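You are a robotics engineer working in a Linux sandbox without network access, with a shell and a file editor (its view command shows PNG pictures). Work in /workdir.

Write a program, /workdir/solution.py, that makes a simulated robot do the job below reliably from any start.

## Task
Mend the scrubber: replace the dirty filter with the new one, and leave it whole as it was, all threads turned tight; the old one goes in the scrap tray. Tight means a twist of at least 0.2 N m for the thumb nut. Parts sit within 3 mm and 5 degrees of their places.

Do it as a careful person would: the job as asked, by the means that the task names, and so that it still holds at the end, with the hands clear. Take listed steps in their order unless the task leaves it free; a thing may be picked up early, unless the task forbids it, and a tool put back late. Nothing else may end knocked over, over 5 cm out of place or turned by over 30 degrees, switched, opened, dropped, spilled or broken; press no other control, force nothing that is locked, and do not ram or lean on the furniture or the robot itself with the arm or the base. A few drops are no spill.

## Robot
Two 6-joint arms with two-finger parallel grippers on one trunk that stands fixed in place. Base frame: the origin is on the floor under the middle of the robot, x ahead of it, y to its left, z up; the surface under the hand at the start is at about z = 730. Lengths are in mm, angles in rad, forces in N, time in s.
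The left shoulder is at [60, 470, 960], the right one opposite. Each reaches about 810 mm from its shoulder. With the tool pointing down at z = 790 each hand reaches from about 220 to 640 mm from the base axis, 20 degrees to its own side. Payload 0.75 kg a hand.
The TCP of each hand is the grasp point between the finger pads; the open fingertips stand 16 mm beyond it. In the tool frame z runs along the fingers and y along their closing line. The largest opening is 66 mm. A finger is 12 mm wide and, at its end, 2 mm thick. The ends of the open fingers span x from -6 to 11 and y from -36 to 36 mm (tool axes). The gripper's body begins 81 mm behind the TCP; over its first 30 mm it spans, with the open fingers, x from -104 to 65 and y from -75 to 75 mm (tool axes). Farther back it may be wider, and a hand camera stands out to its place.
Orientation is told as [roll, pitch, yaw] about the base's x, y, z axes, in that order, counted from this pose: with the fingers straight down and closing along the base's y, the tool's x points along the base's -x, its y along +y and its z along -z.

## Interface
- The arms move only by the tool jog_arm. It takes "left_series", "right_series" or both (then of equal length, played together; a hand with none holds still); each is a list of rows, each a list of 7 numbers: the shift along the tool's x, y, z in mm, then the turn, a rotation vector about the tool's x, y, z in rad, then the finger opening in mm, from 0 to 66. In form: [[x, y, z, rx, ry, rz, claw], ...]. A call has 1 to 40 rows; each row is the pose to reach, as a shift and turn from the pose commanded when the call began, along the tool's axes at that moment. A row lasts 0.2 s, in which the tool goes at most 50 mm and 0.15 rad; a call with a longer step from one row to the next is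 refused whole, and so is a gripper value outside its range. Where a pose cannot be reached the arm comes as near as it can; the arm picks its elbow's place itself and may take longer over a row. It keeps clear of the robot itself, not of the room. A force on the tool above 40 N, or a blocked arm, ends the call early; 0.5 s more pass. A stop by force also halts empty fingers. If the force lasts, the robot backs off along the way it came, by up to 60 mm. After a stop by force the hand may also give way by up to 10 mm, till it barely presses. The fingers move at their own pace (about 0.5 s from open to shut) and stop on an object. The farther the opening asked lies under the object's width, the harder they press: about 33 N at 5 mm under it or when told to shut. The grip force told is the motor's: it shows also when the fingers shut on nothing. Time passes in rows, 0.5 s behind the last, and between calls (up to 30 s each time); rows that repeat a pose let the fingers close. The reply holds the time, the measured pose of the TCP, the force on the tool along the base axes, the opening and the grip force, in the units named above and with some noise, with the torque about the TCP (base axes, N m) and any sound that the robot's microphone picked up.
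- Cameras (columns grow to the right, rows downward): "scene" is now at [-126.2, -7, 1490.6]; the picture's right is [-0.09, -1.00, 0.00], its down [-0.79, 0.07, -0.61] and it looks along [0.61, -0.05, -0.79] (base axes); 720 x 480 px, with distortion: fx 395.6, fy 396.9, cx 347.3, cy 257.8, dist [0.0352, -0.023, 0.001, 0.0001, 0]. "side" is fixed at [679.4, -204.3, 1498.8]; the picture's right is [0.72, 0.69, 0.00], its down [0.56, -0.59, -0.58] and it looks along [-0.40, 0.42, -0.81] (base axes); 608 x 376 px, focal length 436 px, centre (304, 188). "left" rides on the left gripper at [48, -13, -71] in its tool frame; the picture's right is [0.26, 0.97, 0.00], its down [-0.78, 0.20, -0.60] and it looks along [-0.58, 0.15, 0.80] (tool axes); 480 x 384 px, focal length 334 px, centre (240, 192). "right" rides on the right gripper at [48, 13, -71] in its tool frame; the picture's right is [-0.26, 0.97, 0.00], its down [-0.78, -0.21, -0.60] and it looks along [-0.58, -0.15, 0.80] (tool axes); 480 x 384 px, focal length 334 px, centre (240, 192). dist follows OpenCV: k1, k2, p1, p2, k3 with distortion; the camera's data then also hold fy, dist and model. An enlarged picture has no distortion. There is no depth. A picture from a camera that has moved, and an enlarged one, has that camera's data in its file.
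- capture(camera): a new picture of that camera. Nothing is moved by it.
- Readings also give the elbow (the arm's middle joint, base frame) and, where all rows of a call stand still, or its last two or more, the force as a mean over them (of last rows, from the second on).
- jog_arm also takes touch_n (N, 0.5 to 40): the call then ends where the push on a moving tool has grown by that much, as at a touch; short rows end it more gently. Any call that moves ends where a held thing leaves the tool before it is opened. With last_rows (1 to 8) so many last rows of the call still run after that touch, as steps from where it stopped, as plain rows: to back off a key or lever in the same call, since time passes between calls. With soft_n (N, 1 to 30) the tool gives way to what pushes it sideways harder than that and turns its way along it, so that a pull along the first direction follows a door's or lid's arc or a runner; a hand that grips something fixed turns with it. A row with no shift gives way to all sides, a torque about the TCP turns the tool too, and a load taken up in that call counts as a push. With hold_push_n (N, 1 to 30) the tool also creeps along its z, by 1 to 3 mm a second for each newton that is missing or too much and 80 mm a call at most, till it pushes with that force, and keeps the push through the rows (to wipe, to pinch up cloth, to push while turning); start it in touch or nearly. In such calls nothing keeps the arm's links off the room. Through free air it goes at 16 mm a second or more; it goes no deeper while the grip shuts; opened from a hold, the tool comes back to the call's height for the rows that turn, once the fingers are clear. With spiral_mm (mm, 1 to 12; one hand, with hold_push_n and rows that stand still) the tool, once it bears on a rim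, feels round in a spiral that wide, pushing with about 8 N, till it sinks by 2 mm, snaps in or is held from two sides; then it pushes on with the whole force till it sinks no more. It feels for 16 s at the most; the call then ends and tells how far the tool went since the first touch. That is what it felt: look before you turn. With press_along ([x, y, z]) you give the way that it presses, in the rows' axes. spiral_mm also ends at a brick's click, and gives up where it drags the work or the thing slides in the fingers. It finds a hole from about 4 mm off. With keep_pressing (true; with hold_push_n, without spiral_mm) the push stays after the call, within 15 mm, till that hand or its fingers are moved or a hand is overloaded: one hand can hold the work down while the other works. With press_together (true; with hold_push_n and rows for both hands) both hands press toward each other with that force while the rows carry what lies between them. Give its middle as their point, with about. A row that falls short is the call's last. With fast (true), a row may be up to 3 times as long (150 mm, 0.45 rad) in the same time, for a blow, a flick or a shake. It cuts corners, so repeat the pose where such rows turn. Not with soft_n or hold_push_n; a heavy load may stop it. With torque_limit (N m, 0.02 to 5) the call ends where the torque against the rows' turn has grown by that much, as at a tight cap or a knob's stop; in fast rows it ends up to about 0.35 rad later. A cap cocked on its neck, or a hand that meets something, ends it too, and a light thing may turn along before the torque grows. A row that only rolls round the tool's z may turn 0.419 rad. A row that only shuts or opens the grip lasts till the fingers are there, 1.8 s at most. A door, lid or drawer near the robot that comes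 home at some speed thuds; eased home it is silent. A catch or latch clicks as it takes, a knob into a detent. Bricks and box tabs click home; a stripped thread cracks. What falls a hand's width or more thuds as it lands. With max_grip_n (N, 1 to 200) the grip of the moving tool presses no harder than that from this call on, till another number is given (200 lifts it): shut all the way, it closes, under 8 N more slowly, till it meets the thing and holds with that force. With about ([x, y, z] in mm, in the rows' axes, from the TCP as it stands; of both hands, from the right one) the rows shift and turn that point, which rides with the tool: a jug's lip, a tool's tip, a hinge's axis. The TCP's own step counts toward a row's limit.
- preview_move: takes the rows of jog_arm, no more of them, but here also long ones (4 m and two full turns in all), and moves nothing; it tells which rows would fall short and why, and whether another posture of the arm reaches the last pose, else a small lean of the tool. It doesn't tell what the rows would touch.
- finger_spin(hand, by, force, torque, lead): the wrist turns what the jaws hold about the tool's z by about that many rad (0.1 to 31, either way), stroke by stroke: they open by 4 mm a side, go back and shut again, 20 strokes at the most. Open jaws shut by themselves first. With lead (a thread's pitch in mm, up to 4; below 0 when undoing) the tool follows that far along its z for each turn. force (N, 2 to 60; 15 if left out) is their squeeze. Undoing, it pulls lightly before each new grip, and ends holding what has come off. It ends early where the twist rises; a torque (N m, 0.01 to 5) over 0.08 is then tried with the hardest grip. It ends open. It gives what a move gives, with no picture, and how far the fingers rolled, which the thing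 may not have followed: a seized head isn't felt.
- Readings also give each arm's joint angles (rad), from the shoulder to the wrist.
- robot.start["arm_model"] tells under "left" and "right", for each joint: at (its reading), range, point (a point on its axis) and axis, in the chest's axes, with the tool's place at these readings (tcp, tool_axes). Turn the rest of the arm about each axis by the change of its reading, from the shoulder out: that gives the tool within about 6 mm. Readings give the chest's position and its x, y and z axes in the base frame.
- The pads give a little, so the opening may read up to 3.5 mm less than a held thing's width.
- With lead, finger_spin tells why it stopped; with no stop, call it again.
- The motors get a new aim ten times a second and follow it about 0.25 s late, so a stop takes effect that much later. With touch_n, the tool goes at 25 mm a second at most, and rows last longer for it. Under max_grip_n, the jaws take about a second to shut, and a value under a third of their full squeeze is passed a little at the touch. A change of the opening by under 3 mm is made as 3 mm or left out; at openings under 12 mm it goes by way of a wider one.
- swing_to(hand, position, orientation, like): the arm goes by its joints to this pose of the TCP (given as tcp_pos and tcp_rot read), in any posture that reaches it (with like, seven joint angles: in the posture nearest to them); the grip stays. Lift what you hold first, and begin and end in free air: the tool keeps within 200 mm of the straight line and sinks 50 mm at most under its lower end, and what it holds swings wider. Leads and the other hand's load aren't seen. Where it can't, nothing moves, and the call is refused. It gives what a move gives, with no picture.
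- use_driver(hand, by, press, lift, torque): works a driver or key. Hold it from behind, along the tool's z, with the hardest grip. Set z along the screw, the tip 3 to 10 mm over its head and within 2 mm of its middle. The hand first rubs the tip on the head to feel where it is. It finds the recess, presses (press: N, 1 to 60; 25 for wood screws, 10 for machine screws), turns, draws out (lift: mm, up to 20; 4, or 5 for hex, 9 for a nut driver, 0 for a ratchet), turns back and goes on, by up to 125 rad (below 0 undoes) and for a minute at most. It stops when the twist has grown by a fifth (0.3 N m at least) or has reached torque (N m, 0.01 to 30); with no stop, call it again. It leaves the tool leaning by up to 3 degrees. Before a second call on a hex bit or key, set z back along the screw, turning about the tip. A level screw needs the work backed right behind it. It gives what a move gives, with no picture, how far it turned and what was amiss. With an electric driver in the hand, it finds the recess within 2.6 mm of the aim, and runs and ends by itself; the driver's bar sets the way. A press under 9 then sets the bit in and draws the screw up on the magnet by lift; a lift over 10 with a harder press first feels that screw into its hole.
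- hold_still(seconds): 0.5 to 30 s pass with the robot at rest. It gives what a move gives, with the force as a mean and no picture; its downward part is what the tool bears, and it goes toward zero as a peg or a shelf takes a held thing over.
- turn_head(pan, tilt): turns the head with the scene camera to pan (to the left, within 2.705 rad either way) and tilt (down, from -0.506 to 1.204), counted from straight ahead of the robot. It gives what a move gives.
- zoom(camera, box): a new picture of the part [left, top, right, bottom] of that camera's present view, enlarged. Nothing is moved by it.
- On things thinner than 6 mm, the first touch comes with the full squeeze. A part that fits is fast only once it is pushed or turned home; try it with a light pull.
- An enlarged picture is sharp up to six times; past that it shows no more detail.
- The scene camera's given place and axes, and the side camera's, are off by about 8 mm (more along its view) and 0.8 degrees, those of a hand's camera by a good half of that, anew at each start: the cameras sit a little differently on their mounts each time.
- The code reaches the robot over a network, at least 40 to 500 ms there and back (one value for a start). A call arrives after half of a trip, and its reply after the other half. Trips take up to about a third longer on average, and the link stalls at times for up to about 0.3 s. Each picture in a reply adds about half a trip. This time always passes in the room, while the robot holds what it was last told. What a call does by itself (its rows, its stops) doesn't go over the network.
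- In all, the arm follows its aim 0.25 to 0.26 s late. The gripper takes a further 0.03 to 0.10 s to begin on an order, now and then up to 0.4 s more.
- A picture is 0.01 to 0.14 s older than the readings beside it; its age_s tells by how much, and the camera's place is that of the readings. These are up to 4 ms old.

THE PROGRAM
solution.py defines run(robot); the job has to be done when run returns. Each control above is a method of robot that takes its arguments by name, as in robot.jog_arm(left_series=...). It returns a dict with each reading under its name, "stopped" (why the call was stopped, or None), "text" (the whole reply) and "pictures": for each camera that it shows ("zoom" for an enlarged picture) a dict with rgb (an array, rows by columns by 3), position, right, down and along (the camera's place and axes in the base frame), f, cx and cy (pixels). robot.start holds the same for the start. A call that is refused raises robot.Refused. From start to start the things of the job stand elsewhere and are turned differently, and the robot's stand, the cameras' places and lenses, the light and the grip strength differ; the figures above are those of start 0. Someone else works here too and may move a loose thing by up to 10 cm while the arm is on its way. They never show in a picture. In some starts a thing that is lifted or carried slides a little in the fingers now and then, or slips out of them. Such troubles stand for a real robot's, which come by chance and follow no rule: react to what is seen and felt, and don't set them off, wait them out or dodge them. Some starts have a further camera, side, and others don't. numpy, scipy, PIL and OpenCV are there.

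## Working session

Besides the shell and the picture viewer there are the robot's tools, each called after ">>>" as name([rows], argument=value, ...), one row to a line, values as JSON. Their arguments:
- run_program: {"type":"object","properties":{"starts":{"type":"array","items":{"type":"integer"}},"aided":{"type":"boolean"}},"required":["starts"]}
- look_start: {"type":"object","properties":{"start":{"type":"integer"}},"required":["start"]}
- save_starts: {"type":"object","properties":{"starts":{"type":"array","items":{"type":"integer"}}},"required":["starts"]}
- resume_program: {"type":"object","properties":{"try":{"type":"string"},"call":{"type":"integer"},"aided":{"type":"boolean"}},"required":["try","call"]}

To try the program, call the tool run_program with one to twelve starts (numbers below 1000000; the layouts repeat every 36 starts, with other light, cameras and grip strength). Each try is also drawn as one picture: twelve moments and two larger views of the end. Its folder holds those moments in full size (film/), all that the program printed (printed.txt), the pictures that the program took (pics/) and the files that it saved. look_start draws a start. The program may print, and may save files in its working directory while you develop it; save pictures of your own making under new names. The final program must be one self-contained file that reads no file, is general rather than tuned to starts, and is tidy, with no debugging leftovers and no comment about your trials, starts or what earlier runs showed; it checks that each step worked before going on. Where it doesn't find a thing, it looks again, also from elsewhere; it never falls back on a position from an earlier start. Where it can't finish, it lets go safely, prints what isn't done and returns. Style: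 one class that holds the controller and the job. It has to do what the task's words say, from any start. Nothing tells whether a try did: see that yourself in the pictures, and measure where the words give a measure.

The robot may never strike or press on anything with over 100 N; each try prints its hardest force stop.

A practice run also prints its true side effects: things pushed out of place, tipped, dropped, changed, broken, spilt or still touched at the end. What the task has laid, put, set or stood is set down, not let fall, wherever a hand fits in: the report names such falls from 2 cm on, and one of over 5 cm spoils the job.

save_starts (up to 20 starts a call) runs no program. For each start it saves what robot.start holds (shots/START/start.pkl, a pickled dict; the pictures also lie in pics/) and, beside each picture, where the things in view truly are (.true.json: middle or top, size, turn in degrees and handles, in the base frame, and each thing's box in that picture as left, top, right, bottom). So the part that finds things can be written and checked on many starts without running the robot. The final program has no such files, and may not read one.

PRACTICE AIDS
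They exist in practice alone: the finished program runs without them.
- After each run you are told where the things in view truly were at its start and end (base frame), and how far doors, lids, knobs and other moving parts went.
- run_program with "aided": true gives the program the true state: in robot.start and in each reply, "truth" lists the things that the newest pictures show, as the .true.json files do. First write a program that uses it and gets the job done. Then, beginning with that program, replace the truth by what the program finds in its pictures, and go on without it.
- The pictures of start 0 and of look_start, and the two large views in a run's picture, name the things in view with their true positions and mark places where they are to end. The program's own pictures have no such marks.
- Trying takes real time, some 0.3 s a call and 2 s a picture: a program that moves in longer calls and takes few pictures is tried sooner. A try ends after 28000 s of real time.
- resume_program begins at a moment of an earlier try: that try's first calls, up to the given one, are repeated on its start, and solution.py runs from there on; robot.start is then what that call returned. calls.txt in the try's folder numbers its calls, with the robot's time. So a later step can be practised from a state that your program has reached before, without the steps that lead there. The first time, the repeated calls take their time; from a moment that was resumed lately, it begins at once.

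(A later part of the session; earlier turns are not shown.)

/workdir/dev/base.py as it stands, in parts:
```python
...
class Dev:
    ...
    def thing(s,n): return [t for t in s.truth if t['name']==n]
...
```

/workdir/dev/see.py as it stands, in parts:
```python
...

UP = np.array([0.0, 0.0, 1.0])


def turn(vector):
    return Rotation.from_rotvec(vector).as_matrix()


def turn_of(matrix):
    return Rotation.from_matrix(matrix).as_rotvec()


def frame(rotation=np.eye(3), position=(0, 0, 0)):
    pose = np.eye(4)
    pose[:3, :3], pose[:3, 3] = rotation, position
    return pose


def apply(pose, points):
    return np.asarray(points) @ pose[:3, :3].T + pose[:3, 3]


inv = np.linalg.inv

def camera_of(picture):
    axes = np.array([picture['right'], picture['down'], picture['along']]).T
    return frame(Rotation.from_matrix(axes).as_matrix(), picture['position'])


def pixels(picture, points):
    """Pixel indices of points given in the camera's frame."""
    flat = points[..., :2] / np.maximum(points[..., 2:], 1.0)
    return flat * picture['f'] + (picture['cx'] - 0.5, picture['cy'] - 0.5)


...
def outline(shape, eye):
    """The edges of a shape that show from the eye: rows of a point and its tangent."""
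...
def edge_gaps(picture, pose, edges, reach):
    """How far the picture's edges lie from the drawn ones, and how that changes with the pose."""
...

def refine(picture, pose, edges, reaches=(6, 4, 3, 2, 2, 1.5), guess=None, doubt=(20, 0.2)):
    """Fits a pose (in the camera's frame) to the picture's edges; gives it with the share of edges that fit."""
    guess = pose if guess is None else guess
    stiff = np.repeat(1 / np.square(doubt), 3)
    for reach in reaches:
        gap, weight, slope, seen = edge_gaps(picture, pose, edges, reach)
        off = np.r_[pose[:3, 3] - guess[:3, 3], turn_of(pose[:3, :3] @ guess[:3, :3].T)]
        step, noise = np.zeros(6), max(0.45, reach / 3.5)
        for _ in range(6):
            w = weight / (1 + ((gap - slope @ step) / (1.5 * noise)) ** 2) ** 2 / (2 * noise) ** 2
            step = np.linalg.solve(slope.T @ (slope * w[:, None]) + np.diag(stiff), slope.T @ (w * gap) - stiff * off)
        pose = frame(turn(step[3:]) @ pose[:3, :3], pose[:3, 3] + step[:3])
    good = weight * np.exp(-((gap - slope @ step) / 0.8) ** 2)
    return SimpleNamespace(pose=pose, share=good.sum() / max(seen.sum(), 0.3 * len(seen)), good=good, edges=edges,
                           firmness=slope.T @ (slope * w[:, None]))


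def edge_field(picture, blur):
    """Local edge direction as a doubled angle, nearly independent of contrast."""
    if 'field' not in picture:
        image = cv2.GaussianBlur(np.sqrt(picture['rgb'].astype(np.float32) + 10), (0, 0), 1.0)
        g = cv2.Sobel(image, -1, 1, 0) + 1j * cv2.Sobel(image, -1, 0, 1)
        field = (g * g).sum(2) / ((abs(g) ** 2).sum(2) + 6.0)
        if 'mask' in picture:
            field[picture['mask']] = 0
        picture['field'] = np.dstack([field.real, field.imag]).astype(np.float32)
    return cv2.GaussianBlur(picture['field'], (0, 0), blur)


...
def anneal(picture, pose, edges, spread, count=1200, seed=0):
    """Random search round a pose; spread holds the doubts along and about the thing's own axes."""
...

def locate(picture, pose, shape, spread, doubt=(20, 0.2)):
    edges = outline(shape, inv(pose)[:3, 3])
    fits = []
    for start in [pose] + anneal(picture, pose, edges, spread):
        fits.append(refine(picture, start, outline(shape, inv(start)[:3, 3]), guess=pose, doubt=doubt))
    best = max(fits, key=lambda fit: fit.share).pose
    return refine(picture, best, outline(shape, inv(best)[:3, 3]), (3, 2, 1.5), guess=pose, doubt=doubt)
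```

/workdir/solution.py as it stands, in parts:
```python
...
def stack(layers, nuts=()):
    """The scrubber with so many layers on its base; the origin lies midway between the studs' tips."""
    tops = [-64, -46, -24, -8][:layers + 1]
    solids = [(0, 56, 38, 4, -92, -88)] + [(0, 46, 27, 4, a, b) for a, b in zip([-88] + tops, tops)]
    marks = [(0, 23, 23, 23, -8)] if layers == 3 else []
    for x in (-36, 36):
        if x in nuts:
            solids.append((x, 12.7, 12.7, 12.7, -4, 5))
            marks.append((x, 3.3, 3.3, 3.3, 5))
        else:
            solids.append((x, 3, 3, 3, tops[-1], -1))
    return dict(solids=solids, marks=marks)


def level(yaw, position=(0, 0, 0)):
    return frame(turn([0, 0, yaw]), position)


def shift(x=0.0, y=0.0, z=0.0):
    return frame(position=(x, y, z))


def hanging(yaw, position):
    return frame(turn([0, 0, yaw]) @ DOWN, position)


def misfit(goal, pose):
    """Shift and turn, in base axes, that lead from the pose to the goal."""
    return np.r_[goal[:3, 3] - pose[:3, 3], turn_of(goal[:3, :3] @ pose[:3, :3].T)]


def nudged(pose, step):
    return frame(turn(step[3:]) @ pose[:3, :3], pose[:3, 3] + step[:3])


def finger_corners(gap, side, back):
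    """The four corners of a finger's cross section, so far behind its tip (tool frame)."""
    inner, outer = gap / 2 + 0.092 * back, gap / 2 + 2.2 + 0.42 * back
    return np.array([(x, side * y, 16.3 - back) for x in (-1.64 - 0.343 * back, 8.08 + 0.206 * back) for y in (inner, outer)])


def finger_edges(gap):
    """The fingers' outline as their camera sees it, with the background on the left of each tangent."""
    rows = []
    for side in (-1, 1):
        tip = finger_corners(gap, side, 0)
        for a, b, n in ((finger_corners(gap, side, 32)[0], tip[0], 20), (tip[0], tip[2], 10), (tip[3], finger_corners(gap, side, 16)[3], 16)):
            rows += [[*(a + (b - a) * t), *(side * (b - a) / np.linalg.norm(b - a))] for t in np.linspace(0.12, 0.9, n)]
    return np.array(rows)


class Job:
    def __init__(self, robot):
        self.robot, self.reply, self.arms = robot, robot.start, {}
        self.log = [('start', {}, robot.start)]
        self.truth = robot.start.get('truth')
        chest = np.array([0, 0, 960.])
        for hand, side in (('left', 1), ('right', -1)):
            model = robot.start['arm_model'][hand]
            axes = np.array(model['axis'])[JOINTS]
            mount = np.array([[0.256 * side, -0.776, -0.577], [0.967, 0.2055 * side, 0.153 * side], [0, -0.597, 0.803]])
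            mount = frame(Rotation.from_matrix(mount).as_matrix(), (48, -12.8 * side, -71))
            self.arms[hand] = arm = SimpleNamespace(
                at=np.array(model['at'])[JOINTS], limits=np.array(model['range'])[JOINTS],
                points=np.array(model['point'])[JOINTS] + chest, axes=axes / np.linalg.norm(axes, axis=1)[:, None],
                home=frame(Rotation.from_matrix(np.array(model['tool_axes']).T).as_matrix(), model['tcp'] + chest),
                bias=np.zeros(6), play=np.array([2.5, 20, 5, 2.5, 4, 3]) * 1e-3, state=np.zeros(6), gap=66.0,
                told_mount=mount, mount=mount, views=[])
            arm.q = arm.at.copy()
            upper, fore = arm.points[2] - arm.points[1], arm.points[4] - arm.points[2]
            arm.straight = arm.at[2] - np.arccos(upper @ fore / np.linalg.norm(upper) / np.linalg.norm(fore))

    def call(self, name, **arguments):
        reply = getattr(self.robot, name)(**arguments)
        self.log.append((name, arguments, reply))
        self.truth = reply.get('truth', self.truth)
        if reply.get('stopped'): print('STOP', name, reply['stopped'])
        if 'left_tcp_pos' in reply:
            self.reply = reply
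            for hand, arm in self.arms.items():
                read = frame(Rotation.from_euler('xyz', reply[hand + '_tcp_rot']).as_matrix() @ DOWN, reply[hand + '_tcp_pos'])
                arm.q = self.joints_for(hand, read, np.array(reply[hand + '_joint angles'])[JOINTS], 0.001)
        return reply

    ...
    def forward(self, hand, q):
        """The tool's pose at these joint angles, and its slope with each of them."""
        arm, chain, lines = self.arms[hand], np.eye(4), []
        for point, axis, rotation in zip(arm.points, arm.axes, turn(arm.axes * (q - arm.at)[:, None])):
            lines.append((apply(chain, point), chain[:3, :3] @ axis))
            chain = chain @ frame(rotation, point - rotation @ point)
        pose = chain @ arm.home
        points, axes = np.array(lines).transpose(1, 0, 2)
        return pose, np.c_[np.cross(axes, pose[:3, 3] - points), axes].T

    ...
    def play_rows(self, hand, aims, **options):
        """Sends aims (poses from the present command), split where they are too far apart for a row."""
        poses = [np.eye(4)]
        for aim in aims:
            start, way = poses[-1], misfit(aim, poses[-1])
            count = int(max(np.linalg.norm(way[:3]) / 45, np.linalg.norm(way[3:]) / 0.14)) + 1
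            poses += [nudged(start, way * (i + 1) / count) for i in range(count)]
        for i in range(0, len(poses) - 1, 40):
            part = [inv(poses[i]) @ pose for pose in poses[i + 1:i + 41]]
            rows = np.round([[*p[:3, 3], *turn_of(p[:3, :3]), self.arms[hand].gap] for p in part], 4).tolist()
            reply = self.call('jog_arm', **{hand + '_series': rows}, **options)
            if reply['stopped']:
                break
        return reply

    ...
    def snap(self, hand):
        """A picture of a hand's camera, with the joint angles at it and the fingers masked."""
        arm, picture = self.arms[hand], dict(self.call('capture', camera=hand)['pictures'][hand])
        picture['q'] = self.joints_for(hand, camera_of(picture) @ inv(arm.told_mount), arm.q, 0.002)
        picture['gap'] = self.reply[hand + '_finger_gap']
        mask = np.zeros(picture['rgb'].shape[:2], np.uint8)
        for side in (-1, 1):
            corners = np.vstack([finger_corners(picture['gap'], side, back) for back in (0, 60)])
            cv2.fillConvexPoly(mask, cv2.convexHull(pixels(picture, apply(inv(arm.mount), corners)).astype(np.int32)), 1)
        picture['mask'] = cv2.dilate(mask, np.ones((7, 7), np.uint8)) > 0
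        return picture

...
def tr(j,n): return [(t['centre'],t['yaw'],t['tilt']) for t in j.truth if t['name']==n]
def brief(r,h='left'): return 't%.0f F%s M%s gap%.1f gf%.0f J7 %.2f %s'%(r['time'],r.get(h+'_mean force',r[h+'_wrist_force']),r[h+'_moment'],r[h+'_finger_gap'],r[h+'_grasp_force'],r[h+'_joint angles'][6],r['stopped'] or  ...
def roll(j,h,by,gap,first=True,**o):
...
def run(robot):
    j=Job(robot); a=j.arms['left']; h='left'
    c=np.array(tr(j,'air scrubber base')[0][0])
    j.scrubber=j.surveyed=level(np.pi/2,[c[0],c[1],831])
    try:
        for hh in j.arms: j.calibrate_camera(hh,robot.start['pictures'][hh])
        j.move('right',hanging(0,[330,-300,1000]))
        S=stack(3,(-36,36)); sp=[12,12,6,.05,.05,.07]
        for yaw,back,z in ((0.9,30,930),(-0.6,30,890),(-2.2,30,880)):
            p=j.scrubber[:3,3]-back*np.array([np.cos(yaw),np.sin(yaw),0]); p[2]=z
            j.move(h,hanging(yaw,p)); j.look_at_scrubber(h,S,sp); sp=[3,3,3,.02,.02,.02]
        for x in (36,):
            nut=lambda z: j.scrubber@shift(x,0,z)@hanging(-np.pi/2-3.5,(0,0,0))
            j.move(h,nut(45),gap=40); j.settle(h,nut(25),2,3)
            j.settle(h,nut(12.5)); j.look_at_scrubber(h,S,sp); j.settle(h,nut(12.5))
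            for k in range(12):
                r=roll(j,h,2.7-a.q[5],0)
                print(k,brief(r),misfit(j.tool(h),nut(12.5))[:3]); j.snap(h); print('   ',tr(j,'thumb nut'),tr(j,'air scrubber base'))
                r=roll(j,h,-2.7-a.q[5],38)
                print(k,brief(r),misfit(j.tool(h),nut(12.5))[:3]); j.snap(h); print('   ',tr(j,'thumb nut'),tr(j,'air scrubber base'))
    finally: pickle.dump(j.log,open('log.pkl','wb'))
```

View /tmp/a.png

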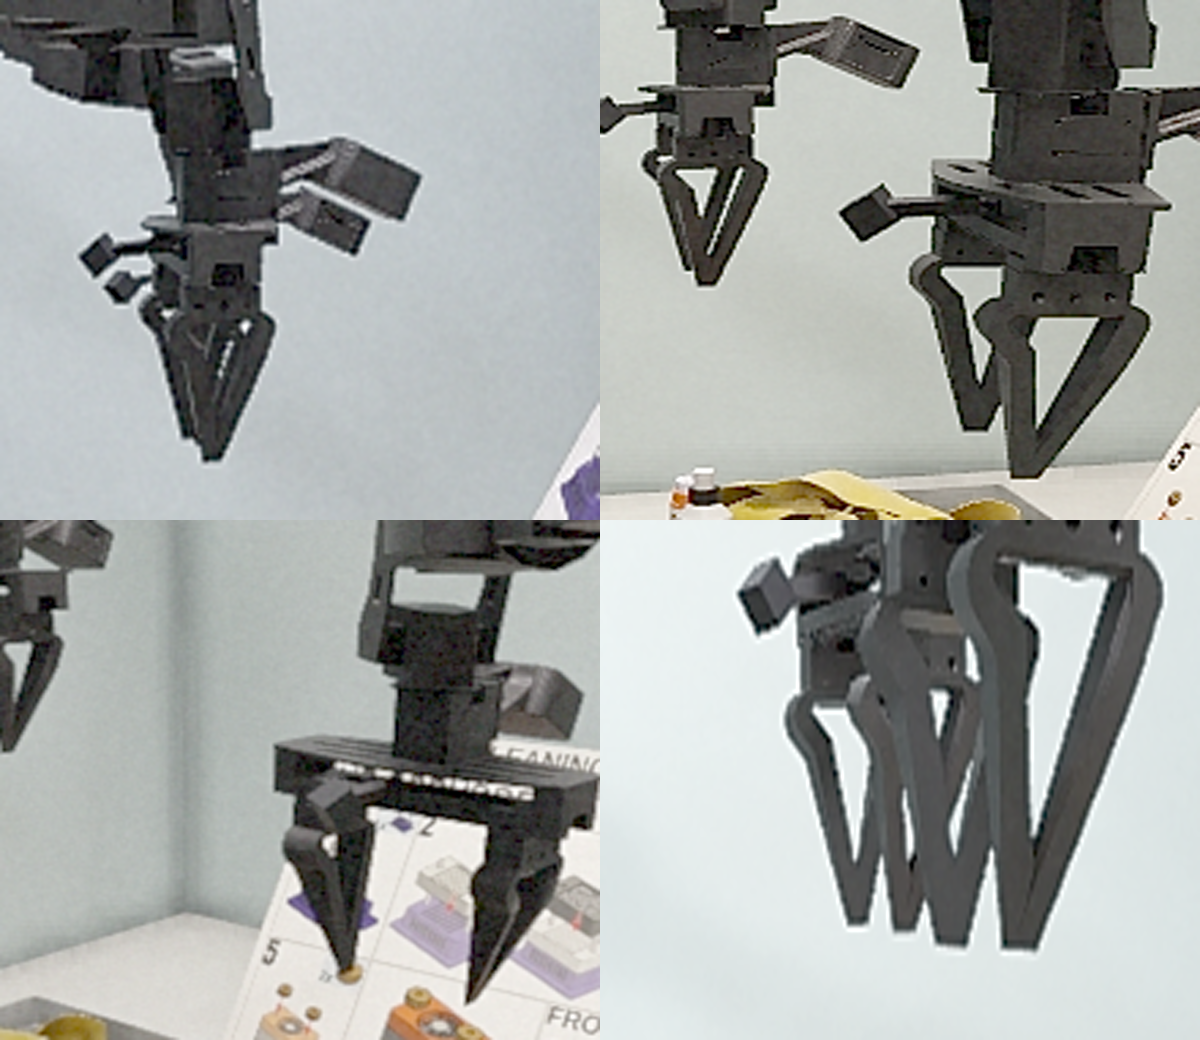

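```bash
cd /workdir/dev; mkdir -p old; cp see.py ctl.py old/; python - <<'EOF'
import re
s=open('see.py').read()
# refine with a prior along the thing's own axes
a=s.index('def refine('); b=s.index('def edge_field')
s=s[:a]+'''def refine(picture, pose, edges, guess, spread, reaches=(6, 4, 3, 2, 2, 1.5)):
    """Fits a pose (camera's frame) to the picture's edges; spread holds the doubts of the guess in its own axes."""
    axes = np.kron(np.eye(2), guess[:3, :3])
    stiff = axes / np.square(spread) @ axes.T
    for reach in reaches:
        gap, weight, slope, seen = edge_gaps(picture, pose, edges, reach)
        step, noise = np.zeros(6), max(0.45, reach / 3.5)
        for _ in range(6):
            w = weight / (1 + ((gap - slope @ step) / (1.5 * noise)) ** 2) ** 2 / (2 * noise) ** 2
            firmness = slope.T @ (slope * w[:, None])
            step = np.linalg.solve(firmness + stiff, slope.T @ (w * gap) - stiff @ misfit(pose, guess))
        pose = nudged(pose, step)
    good = weight * np.exp(-((gap - slope @ step) / 0.8) ** 2)
    return SimpleNamespace(pose=pose, share=good.sum() / max(seen.sum(), 0.3 * len(seen)), good=good, edges=edges,
                           firmness=firmness)


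'''+s[b:]
a=s.index('def locate(')
s=s[:a]+'''def locate(picture, guess, shape, spread):
    """The pose of a shape in the camera's frame, searched for round a guess."""
    def fit_from(pose, *reaches):
        return refine(picture, pose, outline(shape, inv(pose)[:3, 3]), guess, spread, *reaches)

    starts = [guess] + anneal(picture, guess, outline(shape, inv(guess)[:3, 3]), spread)
    return fit_from(max(map(fit_from, starts), key=lambda fit: fit.share).pose, (3, 2, 1.5))
'''
s=s.replace('''def camera_of(picture):''','''def level(yaw, position=(0, 0, 0)):
    return frame(turn([0, 0, yaw]), position)


def shift(x=0.0, y=0.0, z=0.0):
    return frame(position=(x, y, z))


def hanging(yaw, position=(0, 0, 0)):
    """A pose of the tool with the fingers straight down."""
    return frame(turn([0, 0, yaw]) @ np.diag([-1.0, 1.0, -1.0]), position)


def yaw_of(pose):
    return np.arctan2(-pose[0, 1], pose[1, 1])


def wrapped(angle, period=2 * np.pi):
    return (angle + period / 2) % period - period / 2


def misfit(goal, pose):
    """The shift and the turn that lead from the pose to the goal."""
    return np.r_[goal[:3, 3] - pose[:3, 3], turn_of(goal[:3, :3] @ pose[:3, :3].T)]


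def nudged(pose, step):
    return frame(turn(step[3:]) @ pose[:3, :3], pose[:3, 3] + step[:3])


def camera_of(picture):''')
s=s.replace("UP = np.array([0.0, 0.0, 1.0])\n\n\n","\n")
open('see.py','w').write(s)
EOF
cat > ctl.py <<'EOF'


JOINTS = [0, 1, 3, 4, 5, 6]
PLAY = np.array([2.5, 20, 5, 2.5, 4, 3]) * 1e-3
DEAD = np.array([0.6, 1.5, 2.0, 1.5, 1.5, 2.5]) * 1e-3
BEND = 0.28
TIP = 16.3
BOARD = 24


def finger_corners(gap, side, back):
    """The four corners of a finger's cross section, so far behind its tip (tool frame)."""
    inner, outer = gap / 2 + 0.092 * back, gap / 2 + 2.2 + 0.42 * back
    return np.array([(x, side * y, TIP - back) for x in (-1.64 - 0.343 * back, 8.08 + 0.206 * back) for y in (inner, outer)])


def finger_edges(gap):
    """The fingers' outline as their camera sees it, with the background on the left of each tangent."""
    rows = []
    for side in (-1, 1):
        tip = finger_corners(gap, side, 0)
        for a, b, n in ((finger_corners(gap, side, 32)[0], tip[0], 20), (tip[0], tip[2], 10), (tip[3], finger_corners(gap, side, 16)[3], 16)):
            rows += [[*(a + (b - a) * t), *(side * (b - a) / np.linalg.norm(b - a))] for t in np.linspace(0.12, 0.9, n)]
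    return np.array(rows)


def camera_mount(picture, told, gap):
    """How a hand's camera truly sits on its mount, found from the outline of the black fingers."""
    edges = finger_edges(gap)
    grey = np.sqrt(picture['rgb'].astype(np.float32).max(2))
    dark = dict(picture, rgb=np.repeat(np.clip(grey, 0, 10.5)[..., None] * 24, 3, 2))
    rng, best, spread = np.random.default_rng(0), np.zeros((1, 3)), np.array([4.5, 3.5, 5.0])
    for blur in (10, 7, 5, 3.5, 2.5, 1.5):
        soft = cv2.GaussianBlur(dark['rgb'][..., 0], (0, 0), blur / 1.5)
        offsets = best[rng.integers(len(best), size=2500)] + rng.normal(size=(2500, 3)) * (spread if blur == 10 else blur / 5)
        points = (edges[:, :3] - told[:3, 3] - offsets[:, None]) @ told[:3, :3]
        uv = pixels(picture, points)
        along = pixels(picture, points + 0.1 * edges[:, 3:] @ told[:3, :3]) - uv
        normal = along[..., ::-1] * (1, -1) / np.linalg.norm(along, axis=2, keepdims=True) * blur
        a, b = (cv2.remap(soft, (uv + k * normal).astype(np.float32), None, cv2.INTER_LINEAR, borderMode=cv2.BORDER_REPLICATE) for k in (-1, 1))
        best = offsets[np.argsort(-(b - a).mean(1))[:40]]
    guess = inv(frame(told[:3, :3], told[:3, 3] + best[0]))
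    return inv(refine(dark, guess, edges, guess, np.repeat([5, 0.006], 3), (4, 3, 2, 2)).pose)


class Job:
    def __init__(self, robot):
        self.robot, self.reply = robot, robot.start
        self.things = catalogue()
        arm_doubts = [0.02, 0.04, 0.06, 0.06, 0.06, 0.08, 0.4, 0.4, 0.4, 0.005, 0.005, 0.005]
        self.state = np.r_[np.zeros(24), 739.0, np.zeros(3 * len(self.things))]
        self.doubt = np.diag(np.r_[arm_doubts, arm_doubts, 3.0, np.ones(3 * len(self.things))] ** 2)
        self.left, self.right = self.arm_from_model('left', 1, 0), self.arm_from_model('right', -1, 12)
        self.layers, self.nuts_on, self.held = ['old', 'cartridge', 'fan'], [-STUD, STUD], None

    # The arms

    def arm_from_model(self, hand, side, index):
        model, chest = self.reply['arm_model'][hand], np.array(self.reply['chest position'])
        axes, at = np.array(model['axis'])[JOINTS], np.array(model['at'])[JOINTS]
        points = np.array(model['point'])[JOINTS] + chest
        upper, fore = points[2] - points[1], points[4] - points[2]
        told = np.array([[0.256 * side, -0.776, -0.577], [0.967, 0.2055 * side, 0.153 * side], [0, -0.597, 0.803]])
        told = frame(Rotation.from_matrix(told).as_matrix(), (48, -12.8 * side, -71))
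        return SimpleNamespace(
            hand=hand, side=side, index=index, at=at, q=at.copy(), aim=at.copy(), gap=66.0, points=points,
            limits=np.array(model['range'])[JOINTS], axes=axes / np.linalg.norm(axes, axis=1)[:, None],
            home=frame(Rotation.from_matrix(np.array(model['tool_axes']).T).as_matrix(), model['tcp'] + chest),
            straight=at[2] - np.arccos(upper @ fore / np.linalg.norm(upper) / np.linalg.norm(fore)),
            told_mount=told, mount=camera_mount(self.reply['pictures'][hand], told, self.reply[hand + '_finger_gap']))

    def call(self, name, **arguments):
        reply = getattr(self.robot, name)(**arguments)
        if 'left_tcp_pos' in reply:
            self.reply = reply
            for arm in (self.left, self.right):
                turned = Rotation.from_euler('xyz', self.read(arm, 'tcp_rot')).as_matrix()
                arm.q = self.joints_for(arm, frame(turned, self.read(arm, 'tcp_pos')) @ hanging(0),
                                        np.array(self.read(arm, 'joint angles'))[JOINTS], 0.001)
        return reply

    def read(self, arm, name):
        return self.reply[f'{arm.hand}_{name}']

    def joints_for(self, arm, read, angles, doubt):
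        """Joint angles made finer by the tool's pose that was read with them."""
        pose, slope = self.forward(arm, angles)
        weight = np.repeat([1 / 0.2, 1 / 0.001], 3)
        slope = slope * weight[:, None]
        return angles + np.linalg.solve(slope.T @ slope + np.eye(6) / doubt ** 2, slope.T @ (misfit(read, pose) * weight))

    def forward(self, arm, q):
        """The tool's pose at these joint angles, and its slope with each of them."""
        chain, lines = np.eye(4), []
        for point, axis, rotation in zip(arm.points, arm.axes, turn(arm.axes * (q - arm.at)[:, None])):
            lines.append((apply(chain, point), chain[:3, :3] @ axis))
            chain = chain @ frame(rotation, point - rotation @ point)
        pose = chain @ arm.home
        points, axes = np.array(lines).transpose(1, 0, 2)
        return pose, np.c_[np.cross(axes, pose[:3, 3] - points), axes].T

    def bias(self, arm):
        return self.state[arm.index:arm.index + 6]

    def tool(self, arm, q=None):
        """Where the tool truly is at these joint readings."""
        return self.forward(arm, (arm.q if q is None else q) + self.bias(arm))[0]

    def inverse(self, arm, goal, q):
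        """Joint readings near q that bring the tool to the goal; where the arm is too short, the tool leans outward."""
        weight, bias = np.repeat([1.0, 20.0], 3), self.bias(arm)
        low, high = arm.limits[:, 0] + 0.08, arm.limits[:, 1] - 0.08
        low[2], low[5], high[5] = arm.straight + BEND + max(-bias[2], 0), -9, 9
        for _ in range(60):
            pose, slope = self.forward(arm, q + bias)
            error, slope = misfit(goal, pose) * weight, slope * weight[:, None]
            step = np.linalg.solve(slope.T @ slope + np.eye(6) * 0.1, slope.T @ error)
            blocked = ((q < low + 1e-6) & (step < 0)) | ((q > high - 1e-6) & (step > 0))
            if blocked.any():
                slope = slope * ~blocked
                step = np.linalg.solve(slope.T @ slope + np.eye(6) * 0.1, slope.T @ error)
            last, q = q, np.clip(q + step * min(1, 0.3 / (abs(step).max() + 1e-9)), low, high)
            if abs(q - last).max() < 2e-5:
                break
        return q

    def posture(self, arm, goal):
        """Joint readings for a goal anywhere over the table."""
        way = goal[:2, 3] - arm.points[0, :2]
        first = arm.home[:2, 3] - arm.points[0, :2]
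        swing = np.arctan2(way[1], way[0]) - np.arctan2(first[1], first[0])
        q = arm.at + np.r_[swing * arm.axes[0, 2], 0, 0, 0, 0, (yaw_of(goal) - yaw_of(arm.home) - swing) * arm.axes[5, 2]]
        q[5] = wrapped(q[5])
        q = self.inverse(arm, goal, q)
        q[5] = np.clip(wrapped(q[5]), *(arm.limits[5] * 0.98))
        return q

    def play_rows(self, arm, aims, **options):
        """Sends aims (poses from the present command), split where they are too far apart for a row."""
        poses = [np.eye(4)]
        for aim in aims:
            start, way = poses[-1], misfit(aim, poses[-1])
            longest = 0.14 if way[:5] @ way[:5] > 1e-12 else 0.41
            count = int(max(np.linalg.norm(way[:3]) / 45, np.linalg.norm(way[3:]) / longest)) + 1
            poses += [nudged(start, way * (i + 1) / count) for i in range(count)]
        for i in range(0, len(poses) - 1, 40):
            part = [inv(poses[i]) @ pose for pose in poses[i + 1:i + 41]]
            rows = np.round([[*p[:3, 3], *turn_of(p[:3, :3]), arm.gap] for p in part], 4).tolist()
            if self.call('jog_arm', **{arm.hand + '_series': rows}, **options)['stopped']:
                arm.aim = arm.q.copy()
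                return False
        return True

    def drive(self, arm, path, pressing=False, **options):
        """Runs through joint readings; each joint is led by the play of its friction so that it keeps to them."""
        before, mark, lead, aims = arm.q, arm.q, arm.aim - arm.q, []
        origin = inv(self.forward(arm, arm.aim)[0])
        for q in path:
            moved = abs(q - mark) > DEAD
            lead, mark = np.where(moved, np.sign(q - mark) * PLAY, lead), np.where(moved, q, mark)
            aims.append(origin @ self.forward(arm, q + lead)[0])
        if not self.play_rows(arm, aims + aims[-1:], **options):
            return False
        arm.aim = path[-1] + lead
        if not pressing:
            slid = np.sign(lead) * (arm.q - before) > 0.003
            arm.aim = arm.q + np.clip(np.where(slid, lead, arm.aim - arm.q), -PLAY, PLAY)
        return True

    def move(self, arm, *goals, pace=22.0, **options):
        """Takes the tool along straight lines through the goals, at so many mm a row."""
        path = [arm.q]
        for goal in goals:
            first, last = path[-1], self.posture(arm, goal)
            start, end = self.tool(arm, first)[:3, 3], self.tool(arm, last)[:3, 3]
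            count = int(max(np.linalg.norm(end - start) / pace, abs(last - first).max() / 0.12)) + 1
            for t in np.arange(1, count + 1) / count:
                q = first + t * (last - first)
                path.append(self.inverse(arm, frame(self.tool(arm, q)[:3, :3], start + t * (end - start)), q))
            path.append(last)
        return self.drive(arm, path[1:-1], **options)

    def travel(self, arm, goal):
        """Goes to the goal over the top of all that stands on the board."""
        tool, safe = self.tool(arm), self.state[BOARD] + 130
        if np.linalg.norm(goal[:2, 3] - tool[:2, 3]) < 20 and abs(self.posture(arm, goal)[5] - arm.q[5]) < 0.3:
            return self.move(arm, goal)
        up, over = ([shift(z=safe - pose[2, 3]) @ pose] if pose[2, 3] < safe - 6 else [] for pose in (tool, goal))
        return self.move(arm, *up, *over, goal)

    def settle(self, arm, goal, across=0.8, height=1.5, yaw=0.008, lean=0.02, tries=10):
        """Brings the tool to the goal, at the last with the lighter joints alone; tells whether it got there."""
        goal = self.tool(arm, self.posture(arm, goal))
        for _ in range(tries):
            pose, slope = self.forward(arm, arm.q + self.bias(arm))
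            off = misfit(goal, pose)
            if np.linalg.norm(off[:3]) > 12 or np.hypot(*off[3:5]) > lean or abs(off[5]) > 0.1:
                self.move(arm, goal, pace=8)
            elif np.hypot(*off[:2]) > across or abs(off[2]) > height or abs(off[5]) > yaw:
                lift = abs(off[2]) > height
                weight = np.array([3, 3, 3 * lift, 60, 60, 200])
                slope = slope * weight[:, None] * [1, lift, 0, 1, 1, 1]
                step = np.linalg.solve(slope.T @ slope + np.eye(6) * 400, slope.T @ (off * weight))
                self.drive(arm, [arm.q + step * 0.4, arm.q + step * 0.8])
            else:
                return True
        return False

    def grip(self, arm, gap, **options):
        arm.gap = gap
        self.play_rows(arm, [np.eye(4)], **options)
        return self.read(arm, 'finger_gap')

    def roll(self, arm, to, gap, pace=0.4, **options):
        """Sets the fingers, then turns the last joint alone to this reading; tells whether it got there."""
        by, first = to - arm.q[5], [np.eye(4)] * (gap != arm.gap)
        count = int(abs(by) / pace) + 1
        arm.gap = gap
        done = self.play_rows(arm, first + [level(-by * (i + 1) / count) for i in range(count)], **options)
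        arm.aim[5] = arm.q[5]
        return done

    # The eyes

    def snap(self, arm):
        """A picture of a hand's camera, with the joint readings at it and the fingers masked."""
        picture = dict(self.call('capture', camera=arm.hand)['pictures'][arm.hand])
        picture['q'] = self.joints_for(arm, camera_of(picture) @ inv(arm.told_mount), arm.q, 0.002)
        mask = np.zeros(picture['rgb'].shape[:2], np.uint8)
        for side in (-1, 1):
            corners = np.vstack([finger_corners(self.read(arm, 'finger_gap'), side, back) for back in (0, 60)])
            cv2.fillConvexPoly(mask, cv2.convexHull(pixels(picture, apply(inv(arm.mount), corners)).astype(np.int32)), 1)
        picture['mask'] = cv2.dilate(mask, np.ones((7, 7), np.uint8)) > 0
        return picture

    def mount(self, arm, state=None):
        return nudged(arm.mount, (self.state if state is None else state)[arm.index + 6:arm.index + 12])

    def eye(self, arm, picture, state=None):
        state = self.state if state is None else state
        return self.forward(arm, picture['q'] + state[arm.index:arm.index + 6])[0] @ self.mount(arm, state)

    def place_of(self, thing, state=None):
        state = self.state if state is None else state
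        x, y, yaw = state[thing.index:thing.index + 3]
        return level(yaw, (x, y, state[BOARD] + thing.seat))

    def note(self, thing, pose, doubt):
        """Takes this as the thing's place, known to so many mm."""
        own = slice(thing.index, thing.index + 3)
        self.state[own] = *pose[:2, 3], yaw_of(pose)
        self.doubt[own, :] = self.doubt[:, own] = 0
        self.doubt[own, own] = np.diag([doubt, doubt, doubt / 100]) ** 2

    def look(self, arm, thing, picture=None):
        """Finds a thing that stands level near its noted place, and learns the arm's errors from the sight."""
        picture = picture or self.snap(arm)
        drift = np.zeros(len(self.state))
        drift[arm.index:arm.index + 6], drift[thing.index:thing.index + 3] = 0.0006, (0.5, 0.5, 0.004)
        self.doubt += np.diag(drift ** 2)
        own = np.r_[arm.index:arm.index + 12, BOARD, thing.index:thing.index + 3]

        def expected(state):
            return inv(self.eye(arm, picture, state)) @ self.place_of(thing, state)

        def slopes(state):
            slope, pose = np.zeros((6, len(state))), expected(state)
            slope[:, own] = np.array([misfit(expected(state + 1e-4 * unit), pose) for unit in np.eye(len(state))[own]]).T / 1e-4
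            return slope

        guess, slope = expected(self.state), slopes(self.state)
        axes = np.kron(np.eye(2), guess[:3, :3])
        spread = np.sqrt(np.diag(axes.T @ slope @ self.doubt @ slope.T @ axes)) + np.repeat([1.5, 0.008], 3)
        fit = locate(picture, guess, self.shape_of(thing), spread)
        if fit.share < thing.share:
            return False
        noise = 4 * inv(fit.firmness + np.eye(6) * 1e-3) + np.diag(np.repeat([0.3, 0.003], 3) ** 2)
        state = self.state
        for _ in range(3):
            slope = slopes(state)
            error, weight = misfit(fit.pose, expected(state)) + slope @ (state - self.state), inv(slope @ self.doubt @ slope.T + noise)
            gain = self.doubt @ slope.T @ weight
            state = self.state + gain @ error
        self.surprise = error @ weight @ error
        if self.surprise > 80:
            return False
        self.state, self.doubt = state, self.doubt - gain @ slope @ self.doubt
        return True

    def in_hand(self, arm, thing, guess, picture=None):
        """The pose of the held thing in the tool's frame, or None."""
        picture = picture or self.snap(arm)
        fit = locate(picture, inv(self.mount(arm)) @ guess, thing.shape, thing.slack)
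        return self.mount(arm) @ fit.pose if fit.share > thing.share else None

    def shape_of(self, thing):
        if thing.name != 'scrubber':
            return thing.shape
        solids, marks, z = list(thing.shape['solids']), thing.shape['marks'], thing.height
        for name in self.layers:
            layer = self.things[name]
            solids += [(*s[:4], s[4] + z, s[5] + z) for s in layer.shape['solids']]
            marks, z = [(*m[:4], m[4] + z) for m in layer.shape['marks'] if m[0] == 0], z + layer.height
        for x in (-STUD, STUD):
            if x in self.nuts_on:
                nut = self.things['near nut'].shape
                solids += [(x, *s[1:4], s[4] + z, s[5] + z) for s in nut['solids']]
                marks += [(x, *m[1:4], m[4] + z) for m in nut['marks']]
            else:
                solids.append((x, 3, 3, 3, z, STUD_TOP - 1))
        return dict(solids=solids, marks=marks)
EOF
cat > cat.py <<'EOF'


STUD, STUD_TOP = 36, 92


def catalogue():
    """The things of the job. A shape is a set of upright rounded boxes and of level rounded marks on them."""
    def disc(x, r, *heights):
        return (x, r, r, r, *heights)

    def slab(height, depth, window):
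        marks = [disc(-STUD, 3.5, height), disc(STUD, 3.5, height)] + [(*w, height) for w in window]
        return dict(shape=dict(solids=[(0, 46, 27, 4, 0, height)], marks=marks), height=height, depth=depth, width=54,
                    slack=(4, 1.5, 3, 0.03, 0.06, 0.03))

    nut = dict(shape=dict(solids=[disc(0, 12.7, 4, 13)], marks=[disc(0, 3.3, 13)]), height=13, depth=7.5, width=25,
               slack=(2, 1, 3, 0.03, 0.05, 0.001))
    rows = {
        'scrubber': dict(shape=dict(solids=[(0, 56, 38, 4, 0, 4), (0, 46, 27, 4, 4, 28)], marks=[]), height=28),
        'tray': dict(shape=dict(solids=[], marks=[(0, 70, 52.5, 6, 24)]), height=24),
        'fan': slab(16, 10.5, [disc(0, 23)]), 'cartridge': slab(22, 14, []), 'old': slab(18, 12, []), 'new': slab(18, 12, []),
        'near nut': nut, 'far nut': nut}
    return {name: SimpleNamespace(name=name, index=25 + 3 * i, seat=0, share=0.3, **row) for i, (name, row) in enumerate(rows.items())}
EOF
cat > job.py <<'EOF'

    # The job

    def grasp_for(self, thing, pose, yaw=0.0):
        """The tool's pose that grips the thing at this pose."""
        return pose @ shift(z=thing.height - thing.depth + TIP) @ hanging(yaw) @ shift(x=-3 if thing.width > 30 else -0.4)

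    def stack_top(self):
        return self.things['scrubber'].height + sum(self.things[name].height for name in self.layers)

    def on_stack(self, x=0.0, z=0.0):
        return self.place_of(self.things['scrubber']) @ shift(x, 0, self.stack_top() + z)

    def rolled(self, arm, pose, reading):
        """The tool's pose turned about its own axis so that the last joint has this reading."""
        return pose @ level(self.posture(arm, pose)[5] - reading)

    def view(self, arm, thing, yaw, back, height):
        place = self.place_of(thing)[:3, 3]
        self.travel(arm, hanging(yaw, place + (-back * np.cos(yaw), -back * np.sin(yaw), height)))
        return self.look(arm, thing)

    def calibrate(self):
        for yaw, back, height in ((0.9, 30, 190), (-0.6, 30, 150), (-2.2, 30, 140)):
            self.view(self.left, self.things['scrubber'], yaw, back, height)

    def nut_rise(self, nut, x, guess, picture):
        """How far the nut stands over the fan on its stud, or None."""
        seat = inv(self.eye(self.left, picture)) @ self.on_stack(x)
        fit = locate(picture, seat @ shift(z=guess), nut.shape, (0.8, 0.8, 2.5, 0.01, 0.01, 0.001))
        return (inv(seat) @ fit.pose)[2, 3] if fit.share > nut.share else None

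    def over_nut(self, nut, x, rise, reading):
        return self.rolled(self.left, self.grasp_for(nut, self.on_stack(x, rise)), reading) 

    def undo_nut(self, nut, x):
        arm, scrubber = self.left, self.things['scrubber']
        arm.gap = 40
        self.travel(arm, self.over_nut(nut, x, 30, -2.75))
        self.settle(arm, self.over_nut(nut, x, 14, -2.75), 2, 3)
        self.look(arm, scrubber)
        self.nuts_on.remove(x)
        self.settle(arm, self.over_nut(nut, x, 0, -2.75), 1, 2)
        rise = 0
        for stroke in range(8):
            if stroke:
                self.roll(arm, -2.75, 40)
                rise = self.nut_rise(nut, x, rise + 0.87, self.snap(arm))
                self.settle(arm, self.over_nut(nut, x, rise, -2.75), 1.5, 2.5, 0.1, 0.03)
            self.roll(arm, 2.75, 0)
        self.move(arm, shift(z=10) @ self.tool(arm), pace=3)
        self.held = self.in_hand(arm, nut, inv(self.grasp_for(nut, np.eye(4))))
        self.look(arm, scrubber)

    def set_down(self, arm, thing, place):
        goal = place @ inv(self.held)
        self.travel(arm, shift(z=25) @ goal)
        self.settle(arm, shift(z=8) @ goal, 2, 4, 0.03)
        self.move(arm, shift(z=-6) @ goal, pace=3, pressing=True)
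        self.note(thing, self.tool(arm) @ self.held, 2)
        self.let_go(arm, thing)

    def let_go(self, arm, thing):
        arm.gap = 0
        self.drive(arm, [arm.q])
        self.grip(arm, min(thing.width + 14, 66))
        self.held = None
        self.move(arm, shift(z=30) @ self.tool(arm), pace=8)

    def pick(self, arm, thing, yaw):
        arm.gap = min(thing.width + 15, 66)
        self.travel(arm, shift(z=50) @ self.grasp_for(thing, self.place_of(thing), yaw))
        self.look(arm, thing)
        self.settle(arm, shift(z=20) @ self.grasp_for(thing, self.place_of(thing), yaw), 2, 4, 0.03)
        self.look(arm, thing)
        self.settle(arm, self.grasp_for(thing, self.place_of(thing), yaw), 1.2, 2, 0.02)
        self.grip(arm, 0)
        guess = inv(self.tool(arm)) @ self.place_of(thing)
        self.move(arm, shift(z=20) @ self.tool(arm), pace=6)
        self.held = self.in_hand(arm, thing, guess)

    def take_off(self, part):
        arm, scrubber = self.left, self.things['scrubber']
        arm.gap = 66

        def grasp(z):
            return self.grasp_for(part, self.on_stack(z=z - part.height))

        over = STUD_TOP - self.stack_top() + 25
        self.travel(arm, grasp(over + 15))
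        self.look(arm, scrubber)
        self.settle(arm, grasp(20), 1.5, 4, 0.02)
        self.look(arm, scrubber)
        self.settle(arm, grasp(0), 1.0, 2)
        self.grip(arm, 0)
        self.layers.pop()
        self.held = inv(self.tool(arm)) @ self.on_stack()
        self.held = self.in_hand(arm, part, self.held)
        clear = STUD_TOP - self.stack_top() + 6
        while (rise := (inv(self.on_stack()) @ self.tool(arm) @ self.held)[2, 3]) < clear:
            self.move(arm, self.on_stack(z=rise + 14) @ inv(self.held), pace=3)
        self.held = self.in_hand(arm, part, self.held)

    def put_on(self, part):
        arm, scrubber = self.left, self.things['scrubber']
        tips = STUD_TOP - self.stack_top()

        def goal(z):
            return self.on_stack(z=z) @ inv(self.held)

        def height():
            return (inv(self.on_stack()) @ self.tool(arm) @ self.held)[2, 3]

        self.travel(arm, goal(tips + 25))
        self.held = self.in_hand(arm, part, self.held)
        for attempt in range(3):
            self.settle(arm, goal(tips + 5), 0.6, 2.5, 0.006, 0.015)
            self.move(arm, goal(tips - 8), pace=2, pressing=True)
            self.snap(arm)
            if height() < tips - 3:
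                break
        for _ in range(8):
            if height() < 1.5:
                break
            self.move(arm, goal(max(height() - 15, -6)), pace=3, pressing=True)
        self.layers.append(part.name)
        self.let_go(arm, part)
        self.look(arm, scrubber)

    def do_up_nut(self, nut, x):
        arm, scrubber = self.left, self.things['scrubber']

        def goal(z):
            tool = self.over_nut(nut, x, z, 2.75)
            return shift(*(self.on_stack(x, z)[:3, 3] - (tool @ self.held)[:3, 3])) @ tool

        self.travel(arm, goal(35))
        self.settle(arm, goal(14), 1.5, 3)
        picture = self.snap(arm)
        self.held = self.in_hand(arm, nut, self.held, picture)
        self.look(arm, scrubber, picture)
        self.settle(arm, goal(12), 0.6, 2.5)
        self.move(arm, goal(0), pace=2, pressing=True)
        self.snap(arm)
        rise = 6
        for stroke in range(12):
            if not self.roll(arm, -2.75, 0, torque_limit=0.12, max_grip_n=12):
                break
            self.snap(arm)
            self.roll(arm, 2.75, 40)
            rise = self.nut_rise(nut, x, rise - 0.87, self.snap(arm))
            self.settle(arm, self.over_nut(nut, x, rise, 2.75), 1.5, 2.5, 0.1, 0.03)
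        self.snap(arm)
        self.roll(arm, 1.0, 40, max_grip_n=200)
        self.settle(arm, self.over_nut(nut, x, 0, 1.0), 1.0, 2.5, 0.1, 0.03)
        self.grip(arm, 0)
        for step in range(25):
            by = 0.03
            self.play_rows(arm, [level(by / 2), level(by), level(by), level(by), level(by)])
            if self.read(arm, 'moment')[2] > 0.35:
                break
        arm.aim[5] = arm.q[5]
        self.nuts_on.append(x)
        self.let_go(arm, nut)
        self.look(arm, scrubber)
EOF
cat > devmain.py <<'EOF'


import pickle, os, time
np.set_printoptions(precision=1, suppress=True, linewidth=200)
NAMES = {'scrubber': 'air scrubber base', 'tray': 'scrap tray', 'fan': 'scrubber fan', 'cartridge': 'carbon cartridge', 'old': 'dirty filter', 'new': 'filter', 'near nut': 'thumb nut', 'far nut': 'thumb nut'}
LOG, TRUTH, COUNT, LASTFIT, SHOWN = [], {}, [0], [None], {}
_locate = locate
def locate(picture, guess, shape, spread):
    fit = _locate(picture, guess, shape, spread)
    LASTFIT[0] = fit; fit.off = misfit(inv(guess) @ fit.pose, np.eye(4)) * [1, 1, 1, 57.3, 57.3, 57.3]; fit.id = len([1 for l in LOG if l[0] == 'fit'])
    LOG.append(('fit', dict(fit=vars(fit), guess=guess, shape=shape, spread=spread, call=COUNT[0], pic={k: v for k, v in picture.items() if k not in ('soft', 'field')}), {}))
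    return fit
def fs():
    f = LASTFIT[0]; return '#%d %.2f %s' % (f.id, f.share, f.off)
class Dev(Job):
    depth = 0
    def say(self, *a): print('%d t%.0f' % (COUNT[0], self.reply['time']), *a)
    def call(self, name, **arguments):
        reply = super().call(name, **arguments); COUNT[0] += 1
        LOG.append((name, arguments, {k: v for k, v in reply.items() if k != 'pictures' or name == 'zoom'}))
        if reply.get('stopped'): self.say('STOP', name, reply['stopped'][:90])
        if reply.get('truth'): self.truths(reply['truth'])
        return reply
    def truths(self, truth):
        TRUTH.update({t['name']: t for t in truth}); out = []
        for n in set(NAMES.values()):
            now = [(*map(int, t['centre']), int(t['yaw']), t['tilt']) for t in truth if t['name'] == n]
            if now and not set(now) <= set(SHOWN.get(n, [])): out.append('%s %s' % (n.split()[-1] if n != 'dirty filter' else 'dirty', ' '.join(','.join(map(str, v)) for v in now))); SHOWN[n] = (SHOWN.get(n, []) + now)[-2:] if n == 'thumb nut' and len(now) == 1 else now
        if out and COUNT[0]: self.say('   TRUE', '; '.join(out))
    def look(self, arm, thing, *a, **k):
        self.surprise = -1; r = super().look(arm, thing, *a, **k)
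        self.say('look', thing.name, r, fs(), 's%.0f' % self.surprise, self.place_of(thing)[:3, 3], '%.1f' % np.degrees(yaw_of(self.place_of(thing))), np.round(self.bias(arm) * 1e3).astype(int)); return r
    def in_hand(self, arm, thing, *a, **k):
        r = super().in_hand(arm, thing, *a, **k)
        self.say('in_hand', thing.name, fs(), None if r is None else (r[:3, 3], r[:3, 2] * 57.3)); return r
    def nut_rise(self, *a, **k):
        r = super().nut_rise(*a, **k); self.say('rise', r if r is None else round(r, 2), fs()); return r
    def settle(self, arm, goal, *a, **k):
        n = COUNT[0]; self.depth += 1; r = super().settle(arm, goal, *a, **k); self.depth -= 1
        o = misfit(goal, self.tool(arm))
        if COUNT[0] > n: self.say('settle', COUNT[0] - n, r, o * [1, 1, 1, 57.3, 57.3, 57.3])
        return r
    def move(self, arm, *goals, **k):
        r = super().move(arm, *goals, **k)
        if not self.depth and k.get('pace', 22) < 7: self.say('move', 'press' * k.get('pressing', 0), self.tool(arm)[:3, 3], misfit(goals[-1], self.tool(arm)) * [1, 1, 1, 57.3, 57.3, 57.3], self.read(arm, 'wrist_force'))
        return r
    def play_rows(self, arm, aims, **k):
        r = super().play_rows(arm, aims, **k)
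        if all(abs(a[:3, 3]).max() < 1e-9 for a in aims) and arm.gap < 20: self.say('roll', 'J7 %.3f' % arm.q[5], 'gap', self.read(arm, 'finger_gap'), self.read(arm, 'grasp_force'), 'F', self.read(arm, 'wrist_force'), 'M', self.read(arm, 'moment'), self.tool(arm)[:3, 3])
        return r
    def step(self, name):
        print('=====', name, 'call', COUNT[0])
        pickle.dump((COUNT[0], {k: v for k, v in vars(self).items() if k not in ('robot', 'things')}, {n: t.seat for n, t in self.things.items()}), open('ck_%s.pkl' % name.replace(' ', '_'), 'wb'))
def dev_start(robot, resume):
    if not resume:
        j = Dev(robot); j.truths(robot.start.get('truth', [])); return j
    j = Dev.__new__(Dev); COUNT[0], d, seats = pickle.load(open(resume, 'rb')); vars(j).update(d); j.robot = robot; j.things = catalogue()
    for n, s in seats.items(): j.things[n].seat = s
    return j
EOF
cat > e6.py <<'EOF'
RESUME, FIRST, LAST = None, 0, 8
def run(robot):
    j = dev_start(robot, RESUME); T = j.things; L = j.left
    def park(dx, dy, yaw):
        p = j.place_of(T['scrubber'])[:3, 3]; return level(yaw, p + (dx, dy, 0))
    def start():
        for n in ('scrubber', 'tray', 'new'):
            t = TRUTH[NAMES[n]]; j.note(T[n], level(np.radians(t['yaw']), t['centre']), 8)
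        j.move(j.right, hanging(0, [330, -300, 1000])); j.calibrate()
    def nut_off(n, x, dx):
        j.undo_nut(T[n], x); j.held = j.held @ level(-yaw_of(hanging(0) @ j.held)); j.set_down(L, T[n], park(dx, 35, 0)); j.look(L, T[n])
    def part_off(n, dy):
        j.take_off(T[n]); j.set_down(L, T[n], park(-110, dy, 0)); j.look(L, T[n])
    def old_off():
        j.view(L, T['tray'], -1.57, 30, 140); j.take_off(T['old']); T['old'].seat = 4
        j.set_down(L, T['old'], j.place_of(T['tray']) @ shift(z=4)); j.look(L, T['old'])
    def part_on(n):
        j.view(L, T['scrubber'], -1.57, 30, 140)
        yaw = min((0, np.pi), key=lambda y: abs(j.posture(L, j.grasp_for(T[n], j.place_of(T[n]), y))[5]))
        j.pick(L, T[n], yaw); j.put_on(T[n])
    def nut_on(n, x):
        j.note(T[n], level(0, j.place_of(T[n])[:3, 3]), 3); j.pick(L, T[n], 0); j.do_up_nut(T[n], x)
    steps = [start, lambda: nut_off('near nut', -STUD, -135), lambda: nut_off('far nut', STUD, -85), lambda: part_off('fan', 180), lambda: part_off('cartridge', 100), old_off,
             lambda: part_on('new'), lambda: part_on('cartridge'), lambda: part_on('fan'), lambda: nut_on('near nut', -STUD), lambda: nut_on('far nut', STUD)]
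    try:
        for i in range(FIRST, LAST + 1):
            j.step(str(i)); steps[i]()
        j.step(str(LAST + 1))
    finally: pickle.dump(LOG, open('log.pkl', 'wb'))
EOF
cat > mk.sh <<'EOF'
#!/bin/bash
cd /workdir/dev; cat see.py cat.py ctl.py job.py > lib.py; cat lib.py devmain.py $1 > ../solution.py; python -c "import ast;ast.parse(open('../solution.py').read())"
EOF
chmod +x mk.sh; sed -i 's/^RESUME.*/RESUME, FIRST, LAST = None, 0, 3/' e6.py; ./mk.sh e6.py
python - <<'EOF'
import pickle,sys
sys.path.insert(0,'/workdir')
from solution import *
class R: pass
r=R(); r.start=pickle.load(open('/workdir/shots/0/start.pkl','rb'))
j=Job(r)
for a in (j.left,j.right):
  print(a.axes, a.limits)
  for yaw in (0,1.57,-1.57,-3):
    g=hanging(yaw,[380,49*a.side,850]); q=j.posture(a,g); print(np.round(q*100),misfit(g,j.tool(a,q)))
g=j.rolled(j.left,hanging(0,[380,49,850]),-2.75); print(j.posture(j.left,g)*100)
EOF
```

```text
[[ 0.   0.  -1. ]
 [ 0.6  0.8  0. ]
 [ 0.6  0.8  0. ]
 [-0.8  0.6 -0.1]
 [ 0.6  0.8  0. ]
 [ 0.  -0.   1. ]] [[-3.1  3.1]
 [-1.8  1.2]
 [ 0.   3.1]
 [-3.1  3.1]
 [-1.8  2.2]
 [-3.1  3.1]]
[ 92.  73. 116.   0. 125.  92.] [ 0. -0.  0.  0.  0. -0.]
[ 92.  73. 116.   0. 125. 249.] [ 0. -0.  0.  0.  0. -0.]
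[ 92.  73. 116.  -0. 125. -65.] [ 0. -0.  0.  0.  0.  0.]
[  92.   73.  116.   -0.  125. -208.] [ 0. -0.  0.  0.  0.  0.]
[[ 0.   0.   1. ]
 [-0.8  0.6  0. ]
 [-0.8  0.6  0. ]
 [ 0.6  0.8 -0.1]
 [-0.8  0.6  0. ]
 [-0.  -0.  -1. ]] [[-3.1  3.1]
 [-1.8  1.2]
 [ 0.   3.1]
 [-3.1  3.1]
 [-1.8  2.2]
 [-3.1  3.1]]
[ 92.  73. 116.   0. 125.  92.] [ 0.  0.  0. -0.  0.  0.]
[ 92.  73. 116.  -0. 125. -65.] [ 0.  0.  0. -0.  0.  0.]
[ 92.  73. 116.   0. 125. 249.] [ 0.  0.  0. -0.  0. -0.]
[  92.   73.  116.   -0.  125. -236.] [ 0.  0.  0. -0.  0. -0.]
[  92.1   72.8  116.4   -0.   124.9 -274.9]
```

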